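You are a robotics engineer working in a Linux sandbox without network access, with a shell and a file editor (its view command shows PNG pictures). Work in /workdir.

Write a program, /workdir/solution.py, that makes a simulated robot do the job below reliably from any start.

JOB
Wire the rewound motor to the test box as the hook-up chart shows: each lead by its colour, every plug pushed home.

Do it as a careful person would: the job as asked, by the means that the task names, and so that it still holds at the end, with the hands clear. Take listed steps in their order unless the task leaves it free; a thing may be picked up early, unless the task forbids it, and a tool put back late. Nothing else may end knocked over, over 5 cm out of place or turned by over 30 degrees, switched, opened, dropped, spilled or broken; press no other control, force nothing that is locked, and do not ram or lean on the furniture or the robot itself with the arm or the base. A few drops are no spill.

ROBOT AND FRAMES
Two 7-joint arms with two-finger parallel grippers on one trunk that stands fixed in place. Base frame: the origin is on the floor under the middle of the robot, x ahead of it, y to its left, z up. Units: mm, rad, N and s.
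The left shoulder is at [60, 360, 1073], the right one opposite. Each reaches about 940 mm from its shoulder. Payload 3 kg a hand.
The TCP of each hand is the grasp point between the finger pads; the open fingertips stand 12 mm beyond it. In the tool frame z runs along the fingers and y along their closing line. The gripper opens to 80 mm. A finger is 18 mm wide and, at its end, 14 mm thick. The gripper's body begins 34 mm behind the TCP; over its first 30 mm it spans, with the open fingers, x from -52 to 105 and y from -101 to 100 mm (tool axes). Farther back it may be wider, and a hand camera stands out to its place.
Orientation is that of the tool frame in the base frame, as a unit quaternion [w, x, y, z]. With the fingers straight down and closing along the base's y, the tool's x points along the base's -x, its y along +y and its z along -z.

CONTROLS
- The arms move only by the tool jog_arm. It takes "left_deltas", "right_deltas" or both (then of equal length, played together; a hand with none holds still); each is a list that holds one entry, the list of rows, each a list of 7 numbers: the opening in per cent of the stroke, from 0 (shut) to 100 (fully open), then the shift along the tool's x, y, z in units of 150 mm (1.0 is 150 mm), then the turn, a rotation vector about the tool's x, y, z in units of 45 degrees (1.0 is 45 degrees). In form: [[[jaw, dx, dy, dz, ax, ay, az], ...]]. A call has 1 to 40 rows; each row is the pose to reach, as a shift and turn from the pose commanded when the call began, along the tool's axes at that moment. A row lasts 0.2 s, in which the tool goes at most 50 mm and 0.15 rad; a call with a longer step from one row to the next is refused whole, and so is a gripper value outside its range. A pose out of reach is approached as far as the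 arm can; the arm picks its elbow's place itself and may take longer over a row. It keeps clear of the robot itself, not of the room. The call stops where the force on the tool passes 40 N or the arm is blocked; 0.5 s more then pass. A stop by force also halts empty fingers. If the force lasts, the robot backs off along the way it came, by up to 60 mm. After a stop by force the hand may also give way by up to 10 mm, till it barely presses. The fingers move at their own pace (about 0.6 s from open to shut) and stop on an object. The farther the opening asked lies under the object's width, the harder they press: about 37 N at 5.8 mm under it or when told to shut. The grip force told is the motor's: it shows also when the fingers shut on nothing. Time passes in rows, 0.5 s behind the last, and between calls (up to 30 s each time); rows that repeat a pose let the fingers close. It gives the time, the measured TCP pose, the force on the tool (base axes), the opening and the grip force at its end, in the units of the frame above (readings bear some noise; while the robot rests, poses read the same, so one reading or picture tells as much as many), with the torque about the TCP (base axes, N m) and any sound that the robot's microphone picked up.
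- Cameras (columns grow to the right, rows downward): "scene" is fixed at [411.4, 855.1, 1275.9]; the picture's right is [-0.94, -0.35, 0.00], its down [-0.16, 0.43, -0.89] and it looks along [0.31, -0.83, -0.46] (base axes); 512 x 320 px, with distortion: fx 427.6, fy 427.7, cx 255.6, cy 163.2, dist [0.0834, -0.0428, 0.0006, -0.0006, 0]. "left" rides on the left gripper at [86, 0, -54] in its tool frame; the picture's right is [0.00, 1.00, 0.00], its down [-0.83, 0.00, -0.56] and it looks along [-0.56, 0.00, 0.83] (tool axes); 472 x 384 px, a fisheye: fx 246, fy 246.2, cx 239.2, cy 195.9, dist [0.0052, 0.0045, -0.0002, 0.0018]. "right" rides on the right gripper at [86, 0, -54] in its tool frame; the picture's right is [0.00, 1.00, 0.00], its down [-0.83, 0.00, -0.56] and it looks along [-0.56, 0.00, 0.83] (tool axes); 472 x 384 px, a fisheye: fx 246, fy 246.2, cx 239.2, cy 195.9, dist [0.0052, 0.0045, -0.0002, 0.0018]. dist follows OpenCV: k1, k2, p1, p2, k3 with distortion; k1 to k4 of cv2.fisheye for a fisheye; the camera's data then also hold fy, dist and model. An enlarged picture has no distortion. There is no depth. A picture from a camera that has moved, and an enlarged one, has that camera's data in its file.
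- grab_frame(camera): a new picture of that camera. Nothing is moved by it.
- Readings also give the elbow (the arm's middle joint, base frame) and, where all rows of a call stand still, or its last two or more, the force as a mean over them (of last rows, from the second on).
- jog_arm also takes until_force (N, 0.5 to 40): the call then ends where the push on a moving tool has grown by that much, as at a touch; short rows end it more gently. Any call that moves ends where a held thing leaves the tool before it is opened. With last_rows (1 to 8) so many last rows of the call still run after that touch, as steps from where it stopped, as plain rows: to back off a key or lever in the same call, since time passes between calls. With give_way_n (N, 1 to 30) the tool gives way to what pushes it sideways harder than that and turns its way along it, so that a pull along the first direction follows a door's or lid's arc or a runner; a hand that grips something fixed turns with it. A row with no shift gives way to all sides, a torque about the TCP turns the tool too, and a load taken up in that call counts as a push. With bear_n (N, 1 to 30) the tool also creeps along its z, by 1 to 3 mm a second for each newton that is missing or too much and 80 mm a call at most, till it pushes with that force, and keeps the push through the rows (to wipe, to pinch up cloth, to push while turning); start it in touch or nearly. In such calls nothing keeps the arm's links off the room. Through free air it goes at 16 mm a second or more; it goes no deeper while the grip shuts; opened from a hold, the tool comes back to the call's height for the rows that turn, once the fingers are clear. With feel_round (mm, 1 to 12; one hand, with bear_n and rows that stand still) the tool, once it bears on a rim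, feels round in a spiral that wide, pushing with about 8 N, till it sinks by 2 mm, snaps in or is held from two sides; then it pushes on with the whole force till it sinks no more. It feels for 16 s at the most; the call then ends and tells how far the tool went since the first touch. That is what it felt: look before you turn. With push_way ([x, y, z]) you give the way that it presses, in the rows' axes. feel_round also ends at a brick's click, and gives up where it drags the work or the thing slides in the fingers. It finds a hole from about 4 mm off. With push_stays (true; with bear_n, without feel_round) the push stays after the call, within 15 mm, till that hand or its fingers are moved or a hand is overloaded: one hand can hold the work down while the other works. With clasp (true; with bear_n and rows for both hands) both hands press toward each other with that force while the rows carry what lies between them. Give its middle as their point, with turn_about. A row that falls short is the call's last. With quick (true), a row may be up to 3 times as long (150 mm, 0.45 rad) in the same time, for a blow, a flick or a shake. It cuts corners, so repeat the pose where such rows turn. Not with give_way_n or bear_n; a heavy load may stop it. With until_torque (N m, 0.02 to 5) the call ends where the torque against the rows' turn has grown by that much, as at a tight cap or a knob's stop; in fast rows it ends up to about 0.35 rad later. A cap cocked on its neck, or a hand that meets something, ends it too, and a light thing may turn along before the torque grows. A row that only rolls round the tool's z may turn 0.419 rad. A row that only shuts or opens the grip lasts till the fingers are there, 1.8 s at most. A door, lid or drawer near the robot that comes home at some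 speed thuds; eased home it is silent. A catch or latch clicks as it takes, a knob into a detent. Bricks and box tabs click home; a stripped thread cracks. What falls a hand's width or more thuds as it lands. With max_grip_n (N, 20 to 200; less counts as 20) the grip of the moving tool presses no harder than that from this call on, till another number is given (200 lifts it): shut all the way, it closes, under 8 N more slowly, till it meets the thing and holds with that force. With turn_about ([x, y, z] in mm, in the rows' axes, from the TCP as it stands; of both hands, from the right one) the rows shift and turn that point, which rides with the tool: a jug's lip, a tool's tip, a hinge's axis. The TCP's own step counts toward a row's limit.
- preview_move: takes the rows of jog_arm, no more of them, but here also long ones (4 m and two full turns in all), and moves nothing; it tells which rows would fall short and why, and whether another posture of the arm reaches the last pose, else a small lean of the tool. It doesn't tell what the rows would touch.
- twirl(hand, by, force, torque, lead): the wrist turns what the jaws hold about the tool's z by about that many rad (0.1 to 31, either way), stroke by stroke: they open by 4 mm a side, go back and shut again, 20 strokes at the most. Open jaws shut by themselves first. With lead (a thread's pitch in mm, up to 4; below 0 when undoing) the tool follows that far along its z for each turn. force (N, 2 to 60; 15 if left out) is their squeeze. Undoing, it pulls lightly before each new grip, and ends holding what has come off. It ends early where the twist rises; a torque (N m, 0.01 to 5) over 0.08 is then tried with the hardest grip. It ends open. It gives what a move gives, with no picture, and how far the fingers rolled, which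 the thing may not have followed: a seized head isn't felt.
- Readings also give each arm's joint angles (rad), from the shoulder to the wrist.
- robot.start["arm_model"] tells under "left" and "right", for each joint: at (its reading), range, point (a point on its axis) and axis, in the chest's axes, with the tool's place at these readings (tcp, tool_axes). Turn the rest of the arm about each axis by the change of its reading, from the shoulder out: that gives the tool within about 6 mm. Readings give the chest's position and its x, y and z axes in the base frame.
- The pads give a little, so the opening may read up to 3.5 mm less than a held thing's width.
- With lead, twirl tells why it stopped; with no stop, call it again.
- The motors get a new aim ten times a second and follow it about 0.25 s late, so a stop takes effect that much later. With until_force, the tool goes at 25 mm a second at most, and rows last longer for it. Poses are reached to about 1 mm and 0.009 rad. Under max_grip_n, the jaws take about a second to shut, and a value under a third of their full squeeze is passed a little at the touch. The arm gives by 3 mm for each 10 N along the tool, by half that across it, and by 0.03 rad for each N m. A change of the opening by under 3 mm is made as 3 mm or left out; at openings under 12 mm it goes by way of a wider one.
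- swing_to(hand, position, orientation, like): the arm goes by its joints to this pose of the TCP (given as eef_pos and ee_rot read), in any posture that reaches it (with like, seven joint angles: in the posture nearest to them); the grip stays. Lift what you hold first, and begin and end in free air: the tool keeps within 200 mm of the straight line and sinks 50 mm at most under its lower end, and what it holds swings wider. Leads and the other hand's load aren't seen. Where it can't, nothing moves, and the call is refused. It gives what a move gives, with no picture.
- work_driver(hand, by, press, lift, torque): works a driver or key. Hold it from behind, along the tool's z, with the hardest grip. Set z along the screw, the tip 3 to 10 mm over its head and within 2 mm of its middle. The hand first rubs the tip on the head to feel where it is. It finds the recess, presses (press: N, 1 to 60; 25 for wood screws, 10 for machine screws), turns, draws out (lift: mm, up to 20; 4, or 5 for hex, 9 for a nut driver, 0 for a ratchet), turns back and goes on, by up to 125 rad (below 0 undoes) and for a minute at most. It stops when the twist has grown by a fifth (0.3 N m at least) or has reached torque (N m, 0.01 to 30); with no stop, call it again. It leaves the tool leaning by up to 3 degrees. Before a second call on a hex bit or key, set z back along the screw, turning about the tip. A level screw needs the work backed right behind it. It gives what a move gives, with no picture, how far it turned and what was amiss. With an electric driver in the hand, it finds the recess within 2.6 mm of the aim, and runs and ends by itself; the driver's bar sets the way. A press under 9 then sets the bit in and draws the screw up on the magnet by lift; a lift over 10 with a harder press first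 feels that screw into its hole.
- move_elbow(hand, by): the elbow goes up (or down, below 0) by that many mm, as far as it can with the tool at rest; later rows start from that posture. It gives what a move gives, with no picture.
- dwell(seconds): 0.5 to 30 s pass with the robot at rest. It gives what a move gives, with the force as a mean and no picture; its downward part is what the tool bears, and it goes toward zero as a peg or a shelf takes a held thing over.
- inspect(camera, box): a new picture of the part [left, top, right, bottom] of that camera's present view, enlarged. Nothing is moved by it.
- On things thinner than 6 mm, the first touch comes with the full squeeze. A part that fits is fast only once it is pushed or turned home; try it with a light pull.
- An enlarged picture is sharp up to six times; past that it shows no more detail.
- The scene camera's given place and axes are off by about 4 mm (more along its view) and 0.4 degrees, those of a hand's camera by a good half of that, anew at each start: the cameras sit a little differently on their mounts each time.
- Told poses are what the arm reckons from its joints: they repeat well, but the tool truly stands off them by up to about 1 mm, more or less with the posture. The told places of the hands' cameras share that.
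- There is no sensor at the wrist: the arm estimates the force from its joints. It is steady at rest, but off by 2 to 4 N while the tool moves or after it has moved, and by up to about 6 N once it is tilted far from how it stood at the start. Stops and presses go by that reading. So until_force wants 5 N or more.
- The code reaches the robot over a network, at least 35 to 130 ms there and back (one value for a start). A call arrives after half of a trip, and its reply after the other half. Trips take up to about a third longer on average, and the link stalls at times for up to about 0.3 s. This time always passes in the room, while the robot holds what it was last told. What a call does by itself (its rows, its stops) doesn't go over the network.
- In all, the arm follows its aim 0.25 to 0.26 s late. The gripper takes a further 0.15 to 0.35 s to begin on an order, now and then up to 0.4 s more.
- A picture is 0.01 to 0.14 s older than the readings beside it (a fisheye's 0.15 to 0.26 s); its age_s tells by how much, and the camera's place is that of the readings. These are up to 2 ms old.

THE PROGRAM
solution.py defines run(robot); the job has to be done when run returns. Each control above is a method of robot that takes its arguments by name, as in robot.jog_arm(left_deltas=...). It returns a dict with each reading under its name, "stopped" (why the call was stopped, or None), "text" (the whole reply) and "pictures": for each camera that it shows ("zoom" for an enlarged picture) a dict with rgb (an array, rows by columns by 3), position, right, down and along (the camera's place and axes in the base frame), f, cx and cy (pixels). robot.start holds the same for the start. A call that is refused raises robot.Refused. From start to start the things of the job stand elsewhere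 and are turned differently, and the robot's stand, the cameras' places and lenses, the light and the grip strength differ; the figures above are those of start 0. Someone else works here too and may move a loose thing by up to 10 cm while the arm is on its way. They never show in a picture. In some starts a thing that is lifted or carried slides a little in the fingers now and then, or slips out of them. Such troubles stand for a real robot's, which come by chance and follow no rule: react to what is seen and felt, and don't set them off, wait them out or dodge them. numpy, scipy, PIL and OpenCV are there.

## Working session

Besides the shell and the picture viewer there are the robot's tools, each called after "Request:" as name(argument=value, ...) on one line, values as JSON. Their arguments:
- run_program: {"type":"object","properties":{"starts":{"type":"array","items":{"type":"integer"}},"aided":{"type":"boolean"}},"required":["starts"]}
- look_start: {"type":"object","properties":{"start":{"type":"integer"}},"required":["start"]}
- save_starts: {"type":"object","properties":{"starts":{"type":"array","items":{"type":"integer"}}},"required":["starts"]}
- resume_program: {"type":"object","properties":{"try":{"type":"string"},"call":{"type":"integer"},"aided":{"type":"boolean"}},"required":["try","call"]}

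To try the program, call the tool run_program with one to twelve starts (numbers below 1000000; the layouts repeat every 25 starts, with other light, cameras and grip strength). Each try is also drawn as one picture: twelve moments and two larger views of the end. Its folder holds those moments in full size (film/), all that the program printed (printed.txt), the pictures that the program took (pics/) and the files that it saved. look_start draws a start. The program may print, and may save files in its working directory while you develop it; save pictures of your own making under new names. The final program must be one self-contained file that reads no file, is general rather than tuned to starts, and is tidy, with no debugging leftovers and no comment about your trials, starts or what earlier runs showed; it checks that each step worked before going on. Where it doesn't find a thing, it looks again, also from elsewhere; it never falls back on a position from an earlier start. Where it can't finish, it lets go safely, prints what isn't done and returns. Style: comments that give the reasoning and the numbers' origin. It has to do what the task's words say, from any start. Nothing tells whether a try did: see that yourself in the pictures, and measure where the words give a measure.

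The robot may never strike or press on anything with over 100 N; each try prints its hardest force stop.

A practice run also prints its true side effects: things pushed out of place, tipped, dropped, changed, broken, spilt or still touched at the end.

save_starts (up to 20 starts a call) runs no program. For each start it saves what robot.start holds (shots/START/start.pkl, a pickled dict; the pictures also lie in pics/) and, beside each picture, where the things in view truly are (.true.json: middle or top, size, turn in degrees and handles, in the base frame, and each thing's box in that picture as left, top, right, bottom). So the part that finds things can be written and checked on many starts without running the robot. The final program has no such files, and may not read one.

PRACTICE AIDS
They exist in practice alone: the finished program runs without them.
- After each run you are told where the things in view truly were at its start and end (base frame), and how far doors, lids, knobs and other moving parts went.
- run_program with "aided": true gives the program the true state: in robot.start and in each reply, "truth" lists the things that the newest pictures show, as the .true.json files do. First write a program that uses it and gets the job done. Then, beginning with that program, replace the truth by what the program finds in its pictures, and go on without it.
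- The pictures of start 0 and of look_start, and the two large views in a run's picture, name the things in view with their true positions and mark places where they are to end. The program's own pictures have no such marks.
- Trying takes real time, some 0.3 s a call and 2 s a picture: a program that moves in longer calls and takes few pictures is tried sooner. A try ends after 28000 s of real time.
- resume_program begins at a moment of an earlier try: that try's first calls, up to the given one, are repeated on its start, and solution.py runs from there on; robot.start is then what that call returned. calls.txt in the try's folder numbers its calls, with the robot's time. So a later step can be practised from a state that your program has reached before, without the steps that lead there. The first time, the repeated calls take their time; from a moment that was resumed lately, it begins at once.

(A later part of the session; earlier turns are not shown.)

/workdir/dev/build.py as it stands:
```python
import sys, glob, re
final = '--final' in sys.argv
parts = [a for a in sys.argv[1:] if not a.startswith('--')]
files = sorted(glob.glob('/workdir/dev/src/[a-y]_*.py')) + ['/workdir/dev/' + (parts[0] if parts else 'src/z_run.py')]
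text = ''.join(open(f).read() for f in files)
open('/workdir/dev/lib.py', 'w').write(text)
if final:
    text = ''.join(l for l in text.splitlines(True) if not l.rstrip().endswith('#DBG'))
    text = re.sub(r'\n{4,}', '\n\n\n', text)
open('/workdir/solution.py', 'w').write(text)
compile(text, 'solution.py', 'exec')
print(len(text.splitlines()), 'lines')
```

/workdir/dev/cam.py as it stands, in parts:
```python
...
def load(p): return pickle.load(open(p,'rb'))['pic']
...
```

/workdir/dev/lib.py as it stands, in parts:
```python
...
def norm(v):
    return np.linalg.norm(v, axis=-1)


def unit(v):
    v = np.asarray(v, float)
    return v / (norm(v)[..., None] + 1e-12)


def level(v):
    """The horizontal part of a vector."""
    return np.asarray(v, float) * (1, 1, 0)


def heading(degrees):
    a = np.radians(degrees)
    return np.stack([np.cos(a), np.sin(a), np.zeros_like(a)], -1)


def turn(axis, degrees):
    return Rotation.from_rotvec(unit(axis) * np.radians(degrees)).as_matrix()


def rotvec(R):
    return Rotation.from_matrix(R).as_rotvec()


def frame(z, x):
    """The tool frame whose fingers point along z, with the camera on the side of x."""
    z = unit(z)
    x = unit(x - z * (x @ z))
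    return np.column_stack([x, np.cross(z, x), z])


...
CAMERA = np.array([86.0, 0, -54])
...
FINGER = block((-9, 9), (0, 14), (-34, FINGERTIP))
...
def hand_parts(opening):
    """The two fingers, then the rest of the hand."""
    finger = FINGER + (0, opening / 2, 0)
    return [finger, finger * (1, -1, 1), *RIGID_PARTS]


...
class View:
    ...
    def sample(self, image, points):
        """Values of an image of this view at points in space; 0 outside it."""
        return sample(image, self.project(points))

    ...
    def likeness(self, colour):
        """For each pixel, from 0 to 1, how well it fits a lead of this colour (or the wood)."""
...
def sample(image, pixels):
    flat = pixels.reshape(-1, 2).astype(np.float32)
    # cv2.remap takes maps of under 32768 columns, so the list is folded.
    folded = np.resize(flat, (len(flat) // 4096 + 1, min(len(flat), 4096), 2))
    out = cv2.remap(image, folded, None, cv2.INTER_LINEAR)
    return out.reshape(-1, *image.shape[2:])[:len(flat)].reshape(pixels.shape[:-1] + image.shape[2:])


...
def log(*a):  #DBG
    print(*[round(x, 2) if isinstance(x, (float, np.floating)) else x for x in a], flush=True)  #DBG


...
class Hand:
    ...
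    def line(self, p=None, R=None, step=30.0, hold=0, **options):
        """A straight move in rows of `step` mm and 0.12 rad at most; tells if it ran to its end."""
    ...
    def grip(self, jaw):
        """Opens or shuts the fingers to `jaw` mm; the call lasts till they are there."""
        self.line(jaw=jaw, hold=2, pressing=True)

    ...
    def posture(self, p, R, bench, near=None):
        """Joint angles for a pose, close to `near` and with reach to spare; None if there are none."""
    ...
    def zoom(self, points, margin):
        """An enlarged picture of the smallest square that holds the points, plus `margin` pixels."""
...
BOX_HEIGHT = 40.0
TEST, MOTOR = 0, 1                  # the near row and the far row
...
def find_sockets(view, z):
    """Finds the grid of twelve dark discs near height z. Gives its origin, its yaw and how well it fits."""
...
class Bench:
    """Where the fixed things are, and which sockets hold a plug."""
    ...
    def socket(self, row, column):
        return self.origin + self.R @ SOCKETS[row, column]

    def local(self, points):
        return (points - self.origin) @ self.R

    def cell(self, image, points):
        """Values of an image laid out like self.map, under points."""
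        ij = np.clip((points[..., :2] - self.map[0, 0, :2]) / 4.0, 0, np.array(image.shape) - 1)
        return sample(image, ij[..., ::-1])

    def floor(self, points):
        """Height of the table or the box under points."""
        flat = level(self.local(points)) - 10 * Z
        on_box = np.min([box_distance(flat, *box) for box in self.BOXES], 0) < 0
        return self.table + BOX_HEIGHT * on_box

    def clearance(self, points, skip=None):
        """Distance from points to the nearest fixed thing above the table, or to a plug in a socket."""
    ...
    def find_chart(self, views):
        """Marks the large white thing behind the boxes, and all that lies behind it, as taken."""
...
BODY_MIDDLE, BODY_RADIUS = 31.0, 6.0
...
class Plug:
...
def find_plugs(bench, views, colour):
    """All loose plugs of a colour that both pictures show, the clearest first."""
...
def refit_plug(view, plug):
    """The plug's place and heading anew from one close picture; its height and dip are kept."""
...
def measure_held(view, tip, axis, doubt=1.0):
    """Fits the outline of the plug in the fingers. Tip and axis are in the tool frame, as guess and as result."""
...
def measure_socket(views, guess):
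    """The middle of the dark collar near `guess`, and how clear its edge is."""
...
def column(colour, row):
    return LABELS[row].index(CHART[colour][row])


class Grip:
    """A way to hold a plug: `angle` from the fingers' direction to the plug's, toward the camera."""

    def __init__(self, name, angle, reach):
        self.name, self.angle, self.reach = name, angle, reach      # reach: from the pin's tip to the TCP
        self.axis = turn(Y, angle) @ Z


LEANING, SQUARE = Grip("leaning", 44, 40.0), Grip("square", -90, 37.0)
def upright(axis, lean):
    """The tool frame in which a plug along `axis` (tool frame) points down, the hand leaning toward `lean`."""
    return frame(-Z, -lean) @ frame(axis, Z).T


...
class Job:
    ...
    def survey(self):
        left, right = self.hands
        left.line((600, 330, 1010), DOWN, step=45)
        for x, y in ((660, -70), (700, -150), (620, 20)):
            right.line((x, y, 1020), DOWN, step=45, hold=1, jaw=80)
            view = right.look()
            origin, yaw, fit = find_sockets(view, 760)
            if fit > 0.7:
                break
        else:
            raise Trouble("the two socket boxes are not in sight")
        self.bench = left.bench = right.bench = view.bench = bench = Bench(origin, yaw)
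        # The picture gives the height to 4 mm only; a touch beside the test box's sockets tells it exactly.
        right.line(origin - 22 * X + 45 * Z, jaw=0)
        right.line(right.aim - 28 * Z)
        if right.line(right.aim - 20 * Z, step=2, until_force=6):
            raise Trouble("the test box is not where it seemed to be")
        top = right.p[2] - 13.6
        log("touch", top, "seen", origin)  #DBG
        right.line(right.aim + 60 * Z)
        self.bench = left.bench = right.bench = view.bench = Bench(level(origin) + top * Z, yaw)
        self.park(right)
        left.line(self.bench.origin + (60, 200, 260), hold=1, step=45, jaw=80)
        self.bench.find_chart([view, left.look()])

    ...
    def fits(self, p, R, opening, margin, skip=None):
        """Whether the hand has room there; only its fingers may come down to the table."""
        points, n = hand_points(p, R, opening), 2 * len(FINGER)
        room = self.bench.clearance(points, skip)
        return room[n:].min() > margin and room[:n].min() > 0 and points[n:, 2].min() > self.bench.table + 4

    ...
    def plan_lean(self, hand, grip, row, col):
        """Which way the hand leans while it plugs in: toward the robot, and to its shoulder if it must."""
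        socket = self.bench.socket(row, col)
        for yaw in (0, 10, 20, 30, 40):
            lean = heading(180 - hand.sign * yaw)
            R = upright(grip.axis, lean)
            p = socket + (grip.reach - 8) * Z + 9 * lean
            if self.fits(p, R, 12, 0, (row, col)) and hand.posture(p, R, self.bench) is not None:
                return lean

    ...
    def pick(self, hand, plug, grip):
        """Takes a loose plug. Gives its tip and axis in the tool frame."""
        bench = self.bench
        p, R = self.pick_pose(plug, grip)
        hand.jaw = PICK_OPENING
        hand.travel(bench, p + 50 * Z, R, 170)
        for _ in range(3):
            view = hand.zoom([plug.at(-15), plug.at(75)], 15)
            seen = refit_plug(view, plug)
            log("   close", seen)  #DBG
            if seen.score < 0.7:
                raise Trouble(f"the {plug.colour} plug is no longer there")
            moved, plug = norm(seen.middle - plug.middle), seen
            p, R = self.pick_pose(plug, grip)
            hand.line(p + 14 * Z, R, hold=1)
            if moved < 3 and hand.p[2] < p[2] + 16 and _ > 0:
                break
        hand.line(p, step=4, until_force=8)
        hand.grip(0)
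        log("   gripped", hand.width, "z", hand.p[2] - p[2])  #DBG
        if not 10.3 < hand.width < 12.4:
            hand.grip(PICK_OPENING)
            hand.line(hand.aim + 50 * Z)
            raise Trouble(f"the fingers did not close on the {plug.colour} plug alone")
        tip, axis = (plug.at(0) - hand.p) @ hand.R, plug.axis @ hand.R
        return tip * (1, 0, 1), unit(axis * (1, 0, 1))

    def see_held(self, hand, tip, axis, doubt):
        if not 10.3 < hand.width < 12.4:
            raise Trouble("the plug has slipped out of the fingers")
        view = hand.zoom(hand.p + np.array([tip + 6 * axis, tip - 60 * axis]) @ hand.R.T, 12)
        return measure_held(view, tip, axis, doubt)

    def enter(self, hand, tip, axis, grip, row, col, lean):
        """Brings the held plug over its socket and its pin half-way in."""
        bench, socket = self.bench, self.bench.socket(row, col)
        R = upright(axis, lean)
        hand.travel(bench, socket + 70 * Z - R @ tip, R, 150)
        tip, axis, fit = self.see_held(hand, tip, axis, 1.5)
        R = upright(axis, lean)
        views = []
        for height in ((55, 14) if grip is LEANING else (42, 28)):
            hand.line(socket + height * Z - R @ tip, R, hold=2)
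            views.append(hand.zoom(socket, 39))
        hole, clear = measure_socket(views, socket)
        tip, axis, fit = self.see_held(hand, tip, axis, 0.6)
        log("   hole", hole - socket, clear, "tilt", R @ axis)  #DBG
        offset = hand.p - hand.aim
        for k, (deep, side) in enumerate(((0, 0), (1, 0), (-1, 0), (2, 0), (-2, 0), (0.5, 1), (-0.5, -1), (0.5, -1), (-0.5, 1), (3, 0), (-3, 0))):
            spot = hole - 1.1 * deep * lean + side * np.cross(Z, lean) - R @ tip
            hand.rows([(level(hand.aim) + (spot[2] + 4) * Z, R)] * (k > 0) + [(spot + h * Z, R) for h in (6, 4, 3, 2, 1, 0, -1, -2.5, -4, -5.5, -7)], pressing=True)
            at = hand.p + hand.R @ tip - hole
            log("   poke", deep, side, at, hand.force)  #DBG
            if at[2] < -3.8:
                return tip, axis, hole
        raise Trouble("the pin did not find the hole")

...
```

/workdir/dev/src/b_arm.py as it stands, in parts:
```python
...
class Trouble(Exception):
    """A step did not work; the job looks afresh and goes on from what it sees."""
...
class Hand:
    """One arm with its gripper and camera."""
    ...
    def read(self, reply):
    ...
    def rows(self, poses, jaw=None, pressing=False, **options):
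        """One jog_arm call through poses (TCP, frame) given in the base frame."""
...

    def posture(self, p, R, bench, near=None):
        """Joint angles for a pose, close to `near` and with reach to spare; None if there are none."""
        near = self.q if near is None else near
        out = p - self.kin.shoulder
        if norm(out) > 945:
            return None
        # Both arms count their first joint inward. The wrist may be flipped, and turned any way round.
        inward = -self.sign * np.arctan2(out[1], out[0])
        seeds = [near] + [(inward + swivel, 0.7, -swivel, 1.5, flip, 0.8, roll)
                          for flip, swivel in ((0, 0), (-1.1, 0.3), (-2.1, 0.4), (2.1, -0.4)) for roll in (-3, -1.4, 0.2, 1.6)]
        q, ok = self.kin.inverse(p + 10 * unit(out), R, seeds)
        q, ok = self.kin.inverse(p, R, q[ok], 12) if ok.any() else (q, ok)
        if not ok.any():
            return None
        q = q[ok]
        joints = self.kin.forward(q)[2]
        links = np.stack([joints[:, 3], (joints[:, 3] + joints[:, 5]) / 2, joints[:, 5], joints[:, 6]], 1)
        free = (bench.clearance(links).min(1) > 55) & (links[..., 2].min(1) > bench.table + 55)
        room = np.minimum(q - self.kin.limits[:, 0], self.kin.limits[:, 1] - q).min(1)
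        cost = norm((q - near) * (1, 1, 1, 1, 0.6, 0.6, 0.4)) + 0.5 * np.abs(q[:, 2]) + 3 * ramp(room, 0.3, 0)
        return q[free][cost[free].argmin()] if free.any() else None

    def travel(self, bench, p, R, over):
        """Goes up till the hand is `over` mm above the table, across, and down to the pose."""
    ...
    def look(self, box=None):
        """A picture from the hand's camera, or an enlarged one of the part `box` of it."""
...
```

View /workdir/dev/m1.png

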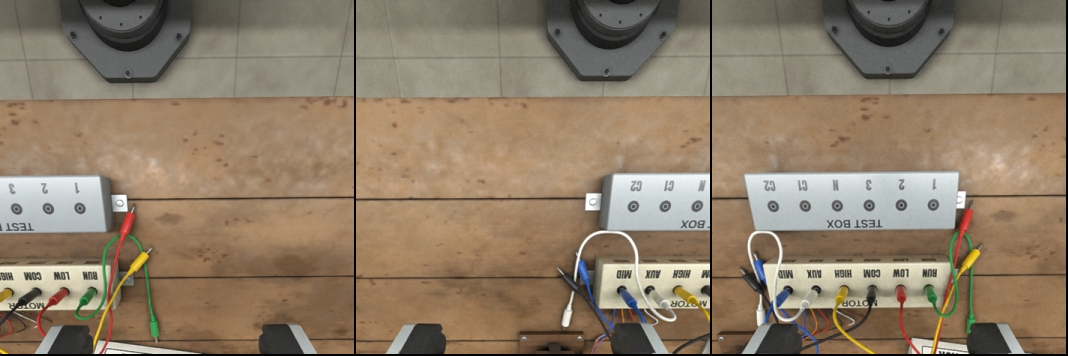

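```bash
cd /workdir/dev; cat > e3.py <<'EOF'


def run(robot):
    job = Job(robot)
    b = job.bench = job.left.bench = job.right.bench = Bench(np.array([644.82,-53.32,759.8]), 0.0)
    hand = job.right; hand.jaw = 0
    tip = np.array([20.7,-2.32,34.49]); lean = -X
    hole = hand.p + hand.R @ tip - np.array([2.71,0.03,-5.07])
    def show(s):
        log(s, hand.p + hand.R @ tip - hole, 'F', hand.force, 'give', hand.p - hand.aim, 'snap' in hand.text, np.degrees(rotvec(hand.R @ hand.aim_R.T)))
    show('start')
    stem = hand.p + hand.R @ (tip * (1, 0, 1))
    hand.grip(18)
    hand.zoom([stem - 10 * Z, stem + 60 * Z], 10)
    R = upright(turn(Y, 32) @ Z, lean)
    hand.line(stem + 39 * Z + 4 * lean, R, hold=1)
    hand.grip(0)
    tip = (stem - hand.p) @ hand.R
    show('regrasp')
    hand.zoom([stem - 10 * Z, stem + 60 * Z], 10)
    base = hand.force
    for k in range(14):
        f = hand.force - base
        hand.line(hand.aim + 0.2 * level(f) - np.clip((30 - f[2]) * 0.3, 0, 2) * Z, pressing=True, hold=1)
        show(k)
    print(hand.text)
EOF
python build.py e3.py
```

```text
918 lines
```

Request:
resume_program(try="runs/014_start0", call=39)

```text
start 0: the program ran to its end; ended at 68 s after 19 calls; force stops 0; side effects: test blue lead a is still touched; picture: runs/015_start0/film.png
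truly, at the start (base frame, mm): red test lead middle [614.0, 246.0, 722.0]; red plug middle [560.0, 155.0, 726.0], turned -13.0 degrees; red plug middle [602.0, 141.0, 726.0], turned 148.0 degrees; blue test lead middle [604.0, -404.0, 723.0]; blue plug middle [575.0, -303.0, 726.0], turned 173.0 degrees; blue plug middle [619.0, -300.0, 726.0], turned 116.0 degrees; yellow test lead middle [691.0, 324.0, 722.0]; yellow plug middle [655.0, 225.0, 726.0], turned -5.0 degrees; yellow plug middle [698.0, 219.0, 726.0], turned 164.0 degrees; black test lead middle [679.0, -416.0, 723.0]; black plug middle [665.0, -311.0, 726.0], turned 165.0 degrees; black plug middle [709.0, -315.0, 726.0], turned 5.0 degrees; green test lead middle [799.0, 270.0, 722.0]; green plug middle [795.0, 165.0, 726.0], turned 15.0 degrees; green plug middle [838.0, 172.0, 726.0], turned -176.0 degrees; white test lead middle [757.0, -358.0, 723.0]
truly, at the end (base frame, mm): red test lead middle [614.0, 246.0, 722.0]; red plug middle [560.0, 155.0, 726.0], turned -13.0 degrees; red plug middle [602.0, 141.0, 726.0], turned 148.0 degrees; blue test lead middle [830.0, -160.0, 786.0]; blue plug middle [763.0, -150.0, 772.0], turned 8.0 degrees; blue plug middle [745.0, -201.0, 729.0], turned -60.0 degrees; yellow test lead middle [691.0, 324.0, 722.0]; yellow plug middle [655.0, 225.0, 726.0], turned -5.0 degrees; yellow plug middle [698.0, 219.0, 726.0], turned 164.0 degrees; black test lead middle [679.0, -416.0, 723.0]; black plug middle [665.0, -311.0, 726.0], turned 165.0 degrees; black plug middle [709.0, -315.0, 726.0], turned 5.0 degrees; green test lead middle [799.0, 270.0, 722.0]; green plug middle [795.0, 165.0, 726.0], turned 15.0 degrees; green plug middle [838.0, 172.0,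 726.0], turned -176.0 degrees; white test lead middle [757.0, -358.0, 723.0]
start [ 2.71  0.03 -5.07] F [3.  0.1 3.7] give [0. 0. 0.] False [0. 0. 0.]
   picture 1 right t 52.1
regrasp [ 2.74  2.35 -5.03] F [ 1.6  0.1 -0.9] give [ 0.   0.1 -0.5] False [0. 0. 0.]
   picture 2 right t 54.9
0 [ 2.81  2.25 -5.12] F [ 0.5 -0.1  2.6] give [0.  0.  1.4] False [ 0.   -0.11  0.  ]
1 [ 2.8   2.26 -5.41] F [-0.7 -0.5  5.5] give [0.12 0.04 3.1 ] False [ 0.03 -0.25 -0.11]
2 [ 2.74  2.33 -6.09] F [ 0.3 -1.   8. ] give [0.38 0.16 4.4 ] False [ 0.14 -0.47 -0.08]
3 [ 2.76  2.33 -6.09] F [-0.4 -1.3 11. ] give [0.64 0.38 6.4 ] False [ 0.14 -0.5  -0.08]
4 [ 2.61  2.43 -7.57] F [-2.  -1.6 11.6] give [0.74 0.76 6.9 ] False [ 0.14 -0.72 -0.08]
5 [ 2.65  2.43 -7.75] F [ 0.1 -0.8 13. ] give [1.36 1.1  8.7 ] False [ 0.14 -0.94 -0.08]
6 [ 2.57  2.43 -7.85] F [-1.  -1.3 16.7] give [ 1.56  1.28 10.6 ] False [ 0.14 -0.98 -0.08]
7 [ 2.68  2.5  -8.11] F [ 0.5 -1.3 18.8] give [ 1.98  1.56 12.3 ] False [ 0.22 -1.31  0.06]
8 [ 2.68  2.43 -8.11] F [-1.5 -0.4 22.1] give [ 2.2   1.84 14.3 ] False [ 0.14 -1.31 -0.08]
9 [ 2.77  2.45 -8.2 ] F [-2.7 -0.9 26. ] give [ 2.82  2.04 16.2 ] False [ 0.   -1.45  0.  ]
10 [ 2.71  2.45 -8.58] F [-0.6 -1.3 26.9] give [ 3.48  2.24 16.73] False [ 0.   -1.67  0.  ]
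11 [  1.57   2.11 -12.7 ] F [ 1.5  1.6 19.9] give [ 2.92  2.12 13.29] False [ 0.08 -1.45  0.14]
12 [  1.54   2.15 -12.79] F [ 1.  -0.7 23.4] give [ 2.84  1.92 15.19] False [ 0.   -1.56  0.  ]
13 [  1.18   1.91 -17.01] F [ 0.9  2.7 18.7] give [ 2.76  1.78 12.7 ] True [ 0.08 -1.31  0.14]
time_s: 68.4
left_eef_pos: [479.3, 480.4, 1000.2]
left_ee_rot: [0.001, 0.001, 1.0, -0.001]
left_force: [0.2, 0.7, 0.6]
left_wrist_torque: [-0.01, 0.05, 0.08]
left_grip_width: 79.9
left_gripper_force: 0.2
left_joint angles: [-0.166, -0.237, -0.112, 2.531, -0.033, 0.846, -0.255]
left_elbow: [63.9, 370.0, 1399.2]
right_eef_pos: [756.0, -149.9, 779.6]
right_ee_rot: [0.285, -0.002, 0.959, 0.001]
right_force: [0.9, 2.7, 18.7]
right_wrist_torque: [0.0, -0.35, -0.05]
right_grip_width: 11.5
right_gripper_force: 36.9
right_joint angles: [0.682, 0.939, -0.335, 1.751, 0.586, -0.033, -0.045]
right_elbow: [311.0, -190.8, 1197.1]
right joints allow a turn about the tool's z of: [2.618, -5.061]
chest position: [-0.7, 0.1, 1073.1]
chest axes: [[1.0, 0.0, 0.0005], [0.0, 1.0, -0.0001], [-0.0005, 0.0001, 1.0]]
heard: snap
```

```bash
cd /workdir/dev; cat > t6.py <<'EOF'
from dv import *
class R: pass
r=R(); r.start=pickle.load(open('/workdir/shots/0/start.pkl','rb'))
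job=Job(r)
for ox in (645,697):
  for oy in (0,-50,-100,-150):
    b=job.bench=Bench(np.array([ox,oy-3,760.]),0)
    out=[]
    for colour,hand in (('red',job.left),('yellow',job.left),('green',job.left),('black',job.right),('white',job.right),('blue',job.right),('yellow',job.right)):
        s=colour[:3]+hand.side[0]+':'
        for grip,row in ((LEANING,MOTOR),(SQUARE,TEST)):
            sock=b.socket(row,column(colour,row)); ok=''
            for yaw in (0,10,19,30,40):
                lean=heading(180-hand.sign*yaw); Rr=upright(grip.axis,lean)
                p=sock+(grip.reach-8)*Z+9*lean
                ok+= 'x' if not job.fits(p,Rr,12,0) else '.' if hand.posture(p,Rr,b) is None else 'Y'
            s+=ok+' '
        out.append(s)
    print(ox,oy,' '.join(out))
EOF
python t6.py; python - <<'EOF'
import pickle
s=pickle.load(open('/workdir/shots/0/start.pkl','rb'))
print(s['arm_model']['left']['range'], s['arm_model']['right']['range'])
EOF
```

```text
645 0 redl:YYYYY YYYYY  yell:YYYYY YYYxx  grel:YYYYY YYYxx  blar:YYYYY YYYxx  whir:YYYYY YYYYY  blur:YYYYY YYYxx  yelr:YYYYY YYYxx 
645 -50 redl:YYYYY YYYYY  yell:YYYYY YYYxx  grel:YYYYY YYYxx  blar:YYYYY YYYxx  whir:YYYYY YYYYY  blur:YYYYY YYYxx  yelr:YYYYY YYYxx 
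645 -100 redl:YYYYY YYYYY  yell:YYYYY YYYxx  grel:YYYYY YYYxx  blar:YYYYY YYYxx  whir:YYYYY YYYYY  blur:YYYYY YYYxx  yelr:YYYYY YYYxx 
645 -150 redl:YYYYY YYYYY  yell:YYYYY YYYxx  grel:YYYYY YYYxx  blar:YYYYY YYYxx  whir:YYYYY YYYYY  blur:YYYYY YYYxx  yelr:YYYYY YYYxx 
697 0 redl:YYYYY YYYYY  yell:YYYYY YYYxx  grel:YYYYY YYYxx  blar:YYYYY YYYxx  whir:YYYYY YYYYY  blur:YYYYY YYYxx  yelr:YYYYY YYYxx 
697 -50 redl:YYYYY YYYYY  yell:YYYYY YYYxx  grel:YYYYY YYYxx  blar:YYYYY YYYxx  whir:YYYYY YYYYY  blur:YYYYY YYYxx  yelr:YYYYY YYYxx 
697 -100 redl:YYYYY YYYYY  yell:.YYYY YYYxx  grel:YYYYY YYYxx  blar:YYYYY YYYxx  whir:YYYYY YYYYY  blur:YYYYY YYYxx  yelr:YYYYY YYYxx 
697 -150 redl:YYYYY YYYYY  yell:..... YYYxx  grel:YYYYY YYYxx  blar:YYYYY YYYxx  whir:YYYYY YYYYY  blur:YYYYY YYYxx  yelr:YYYYY YYYxx 
[[-2.86234, 2.86234], [-1.72788, 1.72788], [-2.86234, 2.86234], [0.10472, 3.03687], [-2.86234, 2.86234], [-0.57596, 3.12414], [-3.64774, 2.07694]] [[-2.86234, 2.86234], [-1.72788, 1.72788], [-2.86234, 2.86234], [0.10472, 3.03687], [-2.86234, 2.86234], [-0.57596, 3.12414], [-3.64774, 2.07694]]
```

```bash
cd /workdir/dev; cp src/f_job.py f_job_old.py; cat > src/f_job.py <<'EOF'


# ---------------------------------------------------------------- the job

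# The hook-up chart, and the labels of the sockets from the robot's left to its right.
CHART = {"red": ("1", "LOW"), "blue": ("2", "MID"), "yellow": ("3", "HIGH"),
         "black": ("N", "COM"), "green": ("C1", "RUN"), "white": ("C2", "AUX")}
LABELS = (("1", "2", "3", "N", "C1", "C2"), ("RUN", "LOW", "COM", "HIGH", "AUX", "MID"))

DOWN = frame(-Z, -X)
SCAN_BOX = (104, 0, 374, 270)       # the part of a hand's picture that its fingers leave free
PICK_OPENING = 26.0


def column(colour, row):
    return LABELS[row].index(CHART[colour][row])


class Grip:
    """A way to hold a plug: `angle` from the fingers' direction to the plug's, toward the camera."""

    def __init__(self, name, angle, reach):
        self.name, self.angle, self.reach = name, angle, reach      # reach: from the pin's tip to the TCP
        self.axis = turn(Y, angle) @ Z


LEANING, SQUARE, STEEP = Grip("leaning", 44, 40.0), Grip("square", -90, 37.0), Grip("steep", 32, 39.0)


def upright(axis, lean):
    """The tool frame in which a plug along `axis` (tool frame) points down, the hand leaning toward `lean`."""
    return frame(-Z, -lean) @ frame(axis, Z).T


def hand_points(p, R, opening):
    return p + np.vstack(hand_parts(opening)) @ R.T


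class Job:
    def __init__(self, robot):
        self.hands = self.left, self.right = Hand(robot, "left"), Hand(robot, "right")
        self.bench = None
        self.last_seen = {}

    # ------------------------------------------------------------ looking round

    def survey(self):
        left, right = self.hands
        left.line((600, 330, 1010), DOWN, step=45)
        for x, y in ((660, -70), (700, -150), (620, 20)):
            right.line((x, y, 1020), DOWN, step=45, hold=1, jaw=80)
            view = right.look()
            origin, yaw, fit = find_sockets(view, 760)
            if fit > 0.7:
                break
        else:
            raise Trouble("the two socket boxes are not in sight")
        self.bench = left.bench = right.bench = view.bench = bench = Bench(origin, yaw)
        # The picture gives the height to 4 mm only; a touch beside the test box's sockets tells it exactly.
        right.line(origin - 22 * X + 45 * Z, jaw=0)
        right.line(right.aim - 28 * Z)
        if right.line(right.aim - 20 * Z, step=2, until_force=6):
            raise Trouble("the test box is not where it seemed to be")
        top = right.p[2] - 13.6
        log("touch", top, "seen", origin)  #DBG
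        right.line(right.aim + 60 * Z)
        self.bench = left.bench = right.bench = view.bench = Bench(level(origin) + top * Z, yaw)
        self.park(right)
        left.line(self.bench.origin + (60, 200, 260), hold=1, step=45, jaw=80)
        self.bench.find_chart([view, left.look()])
        for side in (1, -1):
            views = self.scan(self.bench.origin + (70, side * 260, -BOX_HEIGHT))
            for colour in set(CHART) - set(self.last_seen):
                plugs = [plug for plug in find_plugs(self.bench, views, colour) if plug.score > 0.7]
                log("survey", colour, plugs)  #DBG
                if plugs:
                    self.last_seen[colour] = np.mean([plug.middle for plug in plugs], 0)

    def park(self, hand):
        hand.travel(self.bench, np.array([480, hand.sign * 480, self.bench.table + 280]), DOWN, 200)

    def make_room(self, hand):
        other = self.left if hand is self.right else self.right
        if other.sign * other.p[1] < 400 or other.p[2] < self.bench.table + 200:
            self.park(other)

    def nearest_first(self, point):
        return sorted(self.hands, key=lambda hand: -hand.sign * self.bench.local(point)[1])

    def scan(self, spot):
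        """Two pictures of the table round a spot, taken 90 mm apart."""
        for tilt in (15, 0, -20):       # the more the fingers point outward, the farther the camera sees
            R = turn(Y, tilt) @ DOWN
            eye = level(spot) + (self.bench.table + 320) * Z - 320 * np.tan(np.radians(23 - tilt)) * X
            for hand in self.nearest_first(spot):
                first, second = (eye - R @ CAMERA + way * hand.sign * Y for way in (45, -45))
                if hand.posture(second, R, self.bench, spare=30) is not None and hand.posture(first, R, self.bench) is not None:
                    self.make_room(hand)
                    hand.travel(self.bench, first, R, 200)
                    hand.line(jaw=80, hold=2)
                    views = [hand.look(SCAN_BOX)]
                    hand.line(second, hold=1)
                    return views + [hand.look(SCAN_BOX)]
        return []

    def search(self, colour):
        """The loose plugs of a colour: looks where they last were, then all over the table."""
        bench = self.bench
        spots = [bench.origin + (x, y, -BOX_HEIGHT) for x, y in ((60, 260), (60, -260), (30, 0), (180, 30), (60, 520), (60, -520))]
        if colour in self.last_seen:
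            spots = [self.last_seen[colour]] + sorted(spots, key=lambda spot: norm(spot - self.last_seen[colour]))
        for spot in spots:
            views = self.scan(spot)
            plugs = find_plugs(bench, views, colour)
            log("search", colour, spot, plugs)  #DBG
            plugs = [plug for plug in plugs if plug.score > 0.65]
            if plugs:
                self.last_seen[colour] = plugs[0].middle
                return views, plugs
        raise Trouble(f"no loose {colour} plug is in sight")

    # ------------------------------------------------------------ planning

    def fits(self, p, R, opening, margin, skip=None):
        """Whether the hand has room there; only its fingers may come down to the table."""
        points, n = hand_points(p, R, opening), 2 * len(FINGER)
        room = self.bench.clearance(points, skip)
        return room[n:].min() > margin and room[:n].min() > 0 and points[n:, 2].min() > self.bench.table + 4

    def pick_pose(self, plug, grip):
        R = frame(plug.axis, Z) @ frame(grip.axis, -Z).T
        # The plug goes as deep between the pads as the surface under the fingertips allows.
        up = frame(plug.axis, Z)[:, 0]
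        p = plug.at(grip.reach) + 3 * up
        fingers = hand_points(p, R, PICK_OPENING)[:2 * len(FINGER)]
        sunk = (self.bench.floor(plug.middle) + 1.0 - fingers[:, 2]).max()
        return p + up * max(sunk, 0) / up[2], R

    def can_pick(self, hand, plug, grip):
        p, R = self.pick_pose(plug, grip)
        return (all(self.fits(p + rise * Z, R, PICK_OPENING, 4) for rise in (0, 30, 60))
                and hand.posture(p, R, self.bench) is not None)

    def plan_lean(self, hand, grip, row, col):
        """Which way the hand leans while it plugs in: toward the robot, and to its shoulder if it must."""
        socket = self.bench.socket(row, col)
        for yaw in ((19, 10, 0, 30, 40) if row == MOTOR else (0, 10, 19)):
            lean = heading(180 - hand.sign * yaw)
            R = upright(grip.axis, lean)
            p = socket + (grip.reach - 6) * Z + 9 * lean
            if self.fits(p, R, 12, 0, (row, col)) and hand.posture(p, R, self.bench, spare=20) is not None:
                return lean

    def resting_place(self, views, colour, hand):
        """Where the lead's other plug should come to lie, to be picked up when the first one is in."""
        bench = self.bench
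        others = [other for other in CHART if other != colour]
        busy = np.min([view.sample(np.max([view.likeness(other) for other in others], 0), bench.map + 4 * Z) for view in views], 0)
        room = 4 * ndimage.distance_transform_edt(busy < 0.5).astype(np.float32)
        socket = bench.socket(MOTOR, column(colour, MOTOR))
        ways = heading(hand.sign * np.arange(60, 151, 5.0))
        spots = level(socket) + 200 * ways + (bench.table + BODY_RADIUS) * Z
        worth = np.minimum(bench.cell(room, spots), 60) + np.minimum(bench.clearance(spots), 80) + 20 * (ways @ -X)
        for k in np.argsort(-worth):
            if all(self.can_pick(hand, Plug(colour, spots[k], turn(Z, a) @ ways[k], 1), SQUARE) for a in (-25, 25)):
                return spots[k]
        return spots[worth.argmax()]

    # ------------------------------------------------------------ picking and plugging

    def pick(self, hand, plug, grip):
        """Takes a loose plug. Gives its tip and axis in the tool frame."""
        bench = self.bench
        p, R = self.pick_pose(plug, grip)
        self.make_room(hand)
        hand.jaw = PICK_OPENING
        hand.travel(bench, p + 50 * Z, R, 200)
        for k in range(3):
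            view = hand.zoom([plug.at(-15), plug.at(75)], 15)
            seen = refit_plug(view, plug)
            log("   close", seen)  #DBG
            if seen.score < 0.65:
                raise Trouble(f"the {plug.colour} plug is no longer there")
            moved, plug = norm(seen.middle - plug.middle), seen
            p, R = self.pick_pose(plug, grip)
            hand.line(p + 14 * Z, R, hold=1)
            if moved < 3 and k > 0:
                break
        hand.line(p, step=4, until_force=8)
        hand.grip(0)
        log("   gripped", hand.width, "z", hand.p[2] - p[2])  #DBG
        if not 10.3 < hand.width < 12.4:
            hand.grip(PICK_OPENING)
            hand.line(hand.aim + 50 * Z)
            raise Trouble(f"the fingers did not close on the {plug.colour} plug alone")
        tip, axis = (plug.at(0) - hand.p) @ hand.R, plug.axis @ hand.R
        log("   prior", tip, axis)  #DBG
        return tip * (1, 0, 1), unit(axis * (1, 0, 1))

    def see_held(self, hand, tip, axis, doubt):
        if not 10.3 < hand.width < 12.4:
            raise Trouble("the plug has slipped out of the fingers")
        view = hand.zoom(hand.p + np.array([tip + 6 * axis, tip - 60 * axis]) @ hand.R.T, 12)
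        return measure_held(view, tip, axis, doubt)

    def enter(self, hand, tip, axis, grip, row, col, lean):
        """Brings the held plug over its socket and its pin half-way in."""
        socket = self.bench.socket(row, col)
        R = upright(axis, lean)
        high, low = (55, 14) if grip is LEANING else (42, 28)
        hand.line(socket + high * Z - R @ tip, R, hold=2)
        tip, axis, fit = self.see_held(hand, tip, axis, 1.5)
        views = [hand.zoom(socket, 39)]
        R = upright(axis, lean)
        hand.line(socket + low * Z - R @ tip, R, hold=2)
        views.append(hand.zoom(socket, 39))
        hole, clear = measure_socket(views, socket)
        tip, axis, fit = self.see_held(hand, tip, axis, 0.6)
        log("   hole", hole - socket, clear, "tilt", R @ axis)  #DBG
        for k, (deep, side) in enumerate(((0, 0), (1, 0), (-1, 0), (2, 0), (-2, 0), (0.5, 1), (-0.5, -1), (0.5, -1), (-0.5, 1), (3, 0), (-3, 0))):
            spot = hole - 1.1 * deep * lean + side * np.cross(Z, lean) - R @ tip
            hand.rows([(level(hand.aim) + (spot[2] + 4) * Z, R)] * (k > 0) + [(spot + h * Z, R) for h in (6, 4, 3, 2, 1, 0, -1, -2.5, -4, -5.5, -7)], pressing=True)
            at = hand.p + hand.R @ tip - hole
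            log("   poke", deep, side, at, hand.force)  #DBG
            if at[2] < -3.8:
                return tip, hole
        raise Trouble("the pin did not find the hole")

    def push_home(self, hand, tip, grip, hole, lean):
        if grip is LEANING:
            # Leaning this far, the camera would meet the test box. The half-seated plug stands by
            # itself, so the fingers let go and take it again more steeply.
            stem = hand.p + hand.R @ (tip * (1, 0, 1))
            hand.grip(18)
            hand.line(stem + STEEP.reach * Z + 4 * lean, upright(STEEP.axis, lean), hold=1)
            hand.grip(0)
            tip = (stem - hand.p) @ hand.R
        # Pushed up, the arm yields outward too, by a fifth as much; the push leans against that.
        way = unit(0.15 * unit(level(hand.kin.shoulder - hand.p)) - Z)
        for rock in (0, 3, 5):
            mouth, R = level(hand.aim + hand.aim_R @ tip) + hole[2] * Z, hand.aim_R
            tilts = [turn(heading(45.0 * k), rock * min(k / 4, 1, (24 - k) / 4)) for k in range(1, 25 if rock else 15)]
            hand.rows([(mouth + T @ (hand.aim - mouth), T @ R) for T in tilts], bear_n=29, push_way=(R.T @ way).tolist(), pressing=True)
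            log("   pushed", rock, (hand.p + hand.R @ tip - hole), hand.force, [l for l in hand.text.split("\n") if "heard" in l or "bear" in l or "crept" in l])  #DBG
            snapped = "snap" in hand.text
            if snapped:
                break
        hand.grip(20)
        log("   open", hand.p + hand.R @ tip - hole, hand.force)  #DBG
        hand.aim, hand.aim_R = hand.p, hand.R
        hand.line(hand.aim - 45 * hand.aim_R[:, 2])
        return snapped

    def connect(self, colour, row):
        bench, col = self.bench, column(colour, row)
        grip = LEANING if row == MOTOR else SQUARE
        views, plugs = self.search(colour)
        for plug in sorted(plugs, key=lambda plug: -bench.local(plug.middle)[0]):
            for hand in self.nearest_first(plug.middle):
                lean = self.plan_lean(hand, grip, row, col)
                if lean is None or not self.can_pick(hand, plug, grip):
                    continue
                if row == MOTOR:
                    self.last_seen[colour] = spot = self.resting_place(views, colour, hand)
                    log("   rest", spot)  #DBG
                tip, axis = self.pick(hand, plug, grip)
                R = upright(axis, lean)
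                if row == MOTOR:
                    hand.travel(bench, spot + 160 * Z - R @ tip, R, 150)
                else:
                    hand.travel(bench, bench.socket(row, col) + 70 * Z - 15 * X - R @ tip, R, 95)
                tip, hole = self.enter(hand, tip, axis, grip, row, col, lean)
                self.push_home(hand, tip, grip, hole, lean)
                bench.plugged[row, col] = True
                return
        raise Trouble(f"no hand can take a {colour} plug as it lies")
EOF
python - <<'EOF'
import re
s=open('/workdir/dev/src/b_arm.py').read()
s=s.replace('''def posture(self, p, R, bench, near=None):
        """Joint angles for a pose, close to `near` and with reach to spare; None if there are none."""
        near = self.q if near is None else near
        out =''','''def posture(self, p, R, bench, spare=10):
        """Joint angles for a pose, close to the present ones and with reach to spare; None if there are none."""
        near = self.q
        out =''').replace("p + 10 * unit(out)","p + spare * unit(out)")
open('/workdir/dev/src/b_arm.py','w').write(s)
EOF
cat > e4.py <<'EOF'


def run(robot):
    job = Job(robot)
    job.survey()
    for colour in ('yellow', 'black', 'red', 'white', 'green', 'blue'):
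        try:
            for row in (MOTOR, TEST):
                log('=====', colour, row)
                job.connect(colour, row)
        except Trouble as e:
            log('TROUBLE', e)
    job.scan(job.bench.origin + (50, 0, -40))
    job.park(job.left); job.park(job.right)
EOF
python build.py e4.py
```

```text
977 lines
```

Request:
run_program(starts=[0])

```text
start 0: the program ran to its end; ended at 429 s after 299 calls; force stops 1, the hardest at 40 N; side effects: none; picture: runs/016_start0/film.png
truly, at the start (base frame, mm): red test lead middle [614.0, 246.0, 722.0]; red plug middle [560.0, 155.0, 726.0], turned -13.0 degrees; red plug middle [602.0, 141.0, 726.0], turned 148.0 degrees; blue test lead middle [604.0, -404.0, 723.0]; blue plug middle [575.0, -303.0, 726.0], turned 173.0 degrees; blue plug middle [619.0, -300.0, 726.0], turned 116.0 degrees; yellow test lead middle [691.0, 324.0, 722.0]; yellow plug middle [655.0, 225.0, 726.0], turned -5.0 degrees; yellow plug middle [698.0, 219.0, 726.0], turned 164.0 degrees; black test lead middle [679.0, -416.0, 723.0]; black plug middle [665.0, -311.0, 726.0], turned 165.0 degrees; black plug middle [709.0, -315.0, 726.0], turned 5.0 degrees; green test lead middle [799.0, 270.0, 722.0]; green plug middle [795.0, 165.0, 726.0], turned 15.0 degrees; green plug middle [838.0, 172.0, 726.0], turned -176.0 degrees; white test lead middle [757.0, -358.0, 723.0]
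truly, at the end (base frame, mm): red test lead middle [780.0, 80.0, 767.0]; red plug middle [658.0, 119.0, 726.0], turned 79.0 degrees; red plug middle [762.0, 10.0, 772.0], turned 161.0 degrees; blue test lead middle [695.0, -94.0, 802.0]; blue plug middle [647.0, 10.0, 772.0], turned 78.0 degrees; blue plug middle [762.0, -150.0, 772.0], turned 22.0 degrees; yellow test lead middle [798.0, 24.0, 779.0]; yellow plug middle [709.0, 128.0, 727.0], turned -132.0 degrees; yellow plug middle [762.0, -70.0, 772.0], turned 151.0 degrees; black test lead middle [679.0, -416.0, 723.0]; black plug middle [665.0, -311.0, 726.0], turned 165.0 degrees; black plug middle [709.0, -315.0, 726.0], turned 5.0 degrees; green test lead middle [759.0, 105.0, 764.0]; green plug middle [762.0, 50.0, 772.0], turned 163.0 degrees; green plug middle [851.0, 192.0, 726.0], turned 132.0 degrees; white test lead middle [731.0, -152.0, 755.0]
83] [ 1.1 -0.8  6.8]
   pushed 0 [  0.17   0.94 -16.2 ] [ 1.  -1.2 29.3] ['heard: snap']
   open [  0.07   0.94 -16.2 ] [0.3 0.7 2.6]
===== green 0
   picture 50 left t 308.2
   picture 51 left t 310.3
search green [606.33 175.56 725.8 ] []
   picture 52 left t 313.4
   picture 53 left t 315.0
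search green [704.82 206.68 719.8 ] [<green [848.5 191.2 725.8] yaw 44 dip -0 s 0.92>, <green [769.7  38.1 770. ] yaw -59 dip 27 s 0.62>]
TROUBLE no hand can take a green plug as it lies
===== blue 1
   picture 54 right t 324.5
   picture 55 right t 325.9
search blue [ 594.57 -307.28  725.8 ] [<blue [ 573.1 -308.3  725.8] yaw 95 dip -0 s 0.91>, <blue [ 617.3 -305.   725.8] yaw 93 dip -0 s 0.88>]
   rest [ 618.68 -294.42  725.8 ]
   picture 56 right t 329.8
   close <blue [ 617.7 -301.7  725.8] yaw 94 dip -0 s 0.98>
   picture 57 right t 331.0
   close <blue [ 617.3 -301.7  725.8] yaw 94 dip -0 s 0.98>
   gripped 10.9 z 0.14
   prior [20.25 -0.14 35.6 ] [0.7  0.01 0.72]
   picture 58 right t 346.5
   held [ 0.65 -2.38  1.72 -0.33 -0.28 -0.  ] fit 7.42 base 2.25 tip [21.79 -2.56 35.01]
   picture 59 right t 346.5
   picture 60 right t 348.2
   picture 61 right t 348.2
   held [-0.22  0.1   0.4   0.01  0.02 -0.  ] fit 7.5 base 2.32 tip [21.94 -2.44 34.57]
   hole [ 0.77 -0.02  0.22] 0.8 tilt [-0.  0. -1.]
   poke 0 0 [ 1.38  0.45 -4.69] [3.6 3.2 1.7]
   pushed 0 [  0.11   3.33 -16.37] [-0.8  2.8 29.3] ['heard: snap']
   open [ -0.     3.31 -16.37] [ 1.5  0.5 -0.3]
===== blue 0
   picture 62 right t 375.6
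   picture 63 right t 377.2
search blue [ 618.68 -294.42  725.8 ] [<blue [ 665.5 -242.4  725.8] yaw -167 dip -0 s 0.90>, <blue [ 763.7 -148.1  783.4] yaw 37 dip 39 s 0.52>]
   picture 64 right t 386.6
   close <blue [ 668.  -237.5  725.8] yaw -167 dip -0 s 0.91>
   picture 65 right t 387.9
   close <blue [ 669.2 -238.   725.8] yaw -167 dip -0 s 0.83>
   gripped 11.3 z 0.3
   prior [-36.68  -0.58   7.8 ] [-1.  0.  0.]
   picture 66 right t 401.7
   held [-0.22  2.39  0.92  0.96 -0.23  0.  ] fit 5.79 base 2.27 tip [-36.45  -2.24   6.27]
   picture 67 right t 401.7
   picture 68 right t 403.2
   picture 69 right t 403.2
   held [ 0.19 -0.08 -0.16  0.03  0.04  0.  ] fit 5.67 base 2.34 tip [-36.64  -2.19   6.41]
   hole [2.02 5.94 5.43] 0.69 tilt [-0.  0. -1.]
   poke 0 0 [ 0.87  0.06 -5.84] [3.7 1.5 0.7]
   pushed 0 [  1.59   0.18 -18.41] [ 0.7 -0.4 28.8] ['heard: snap']
   open [  1.69   0.18 -18.41] [ 1.5  1.3 -1.1]
   picture 70 right t 422.4
   picture 71 right t 423.8
```

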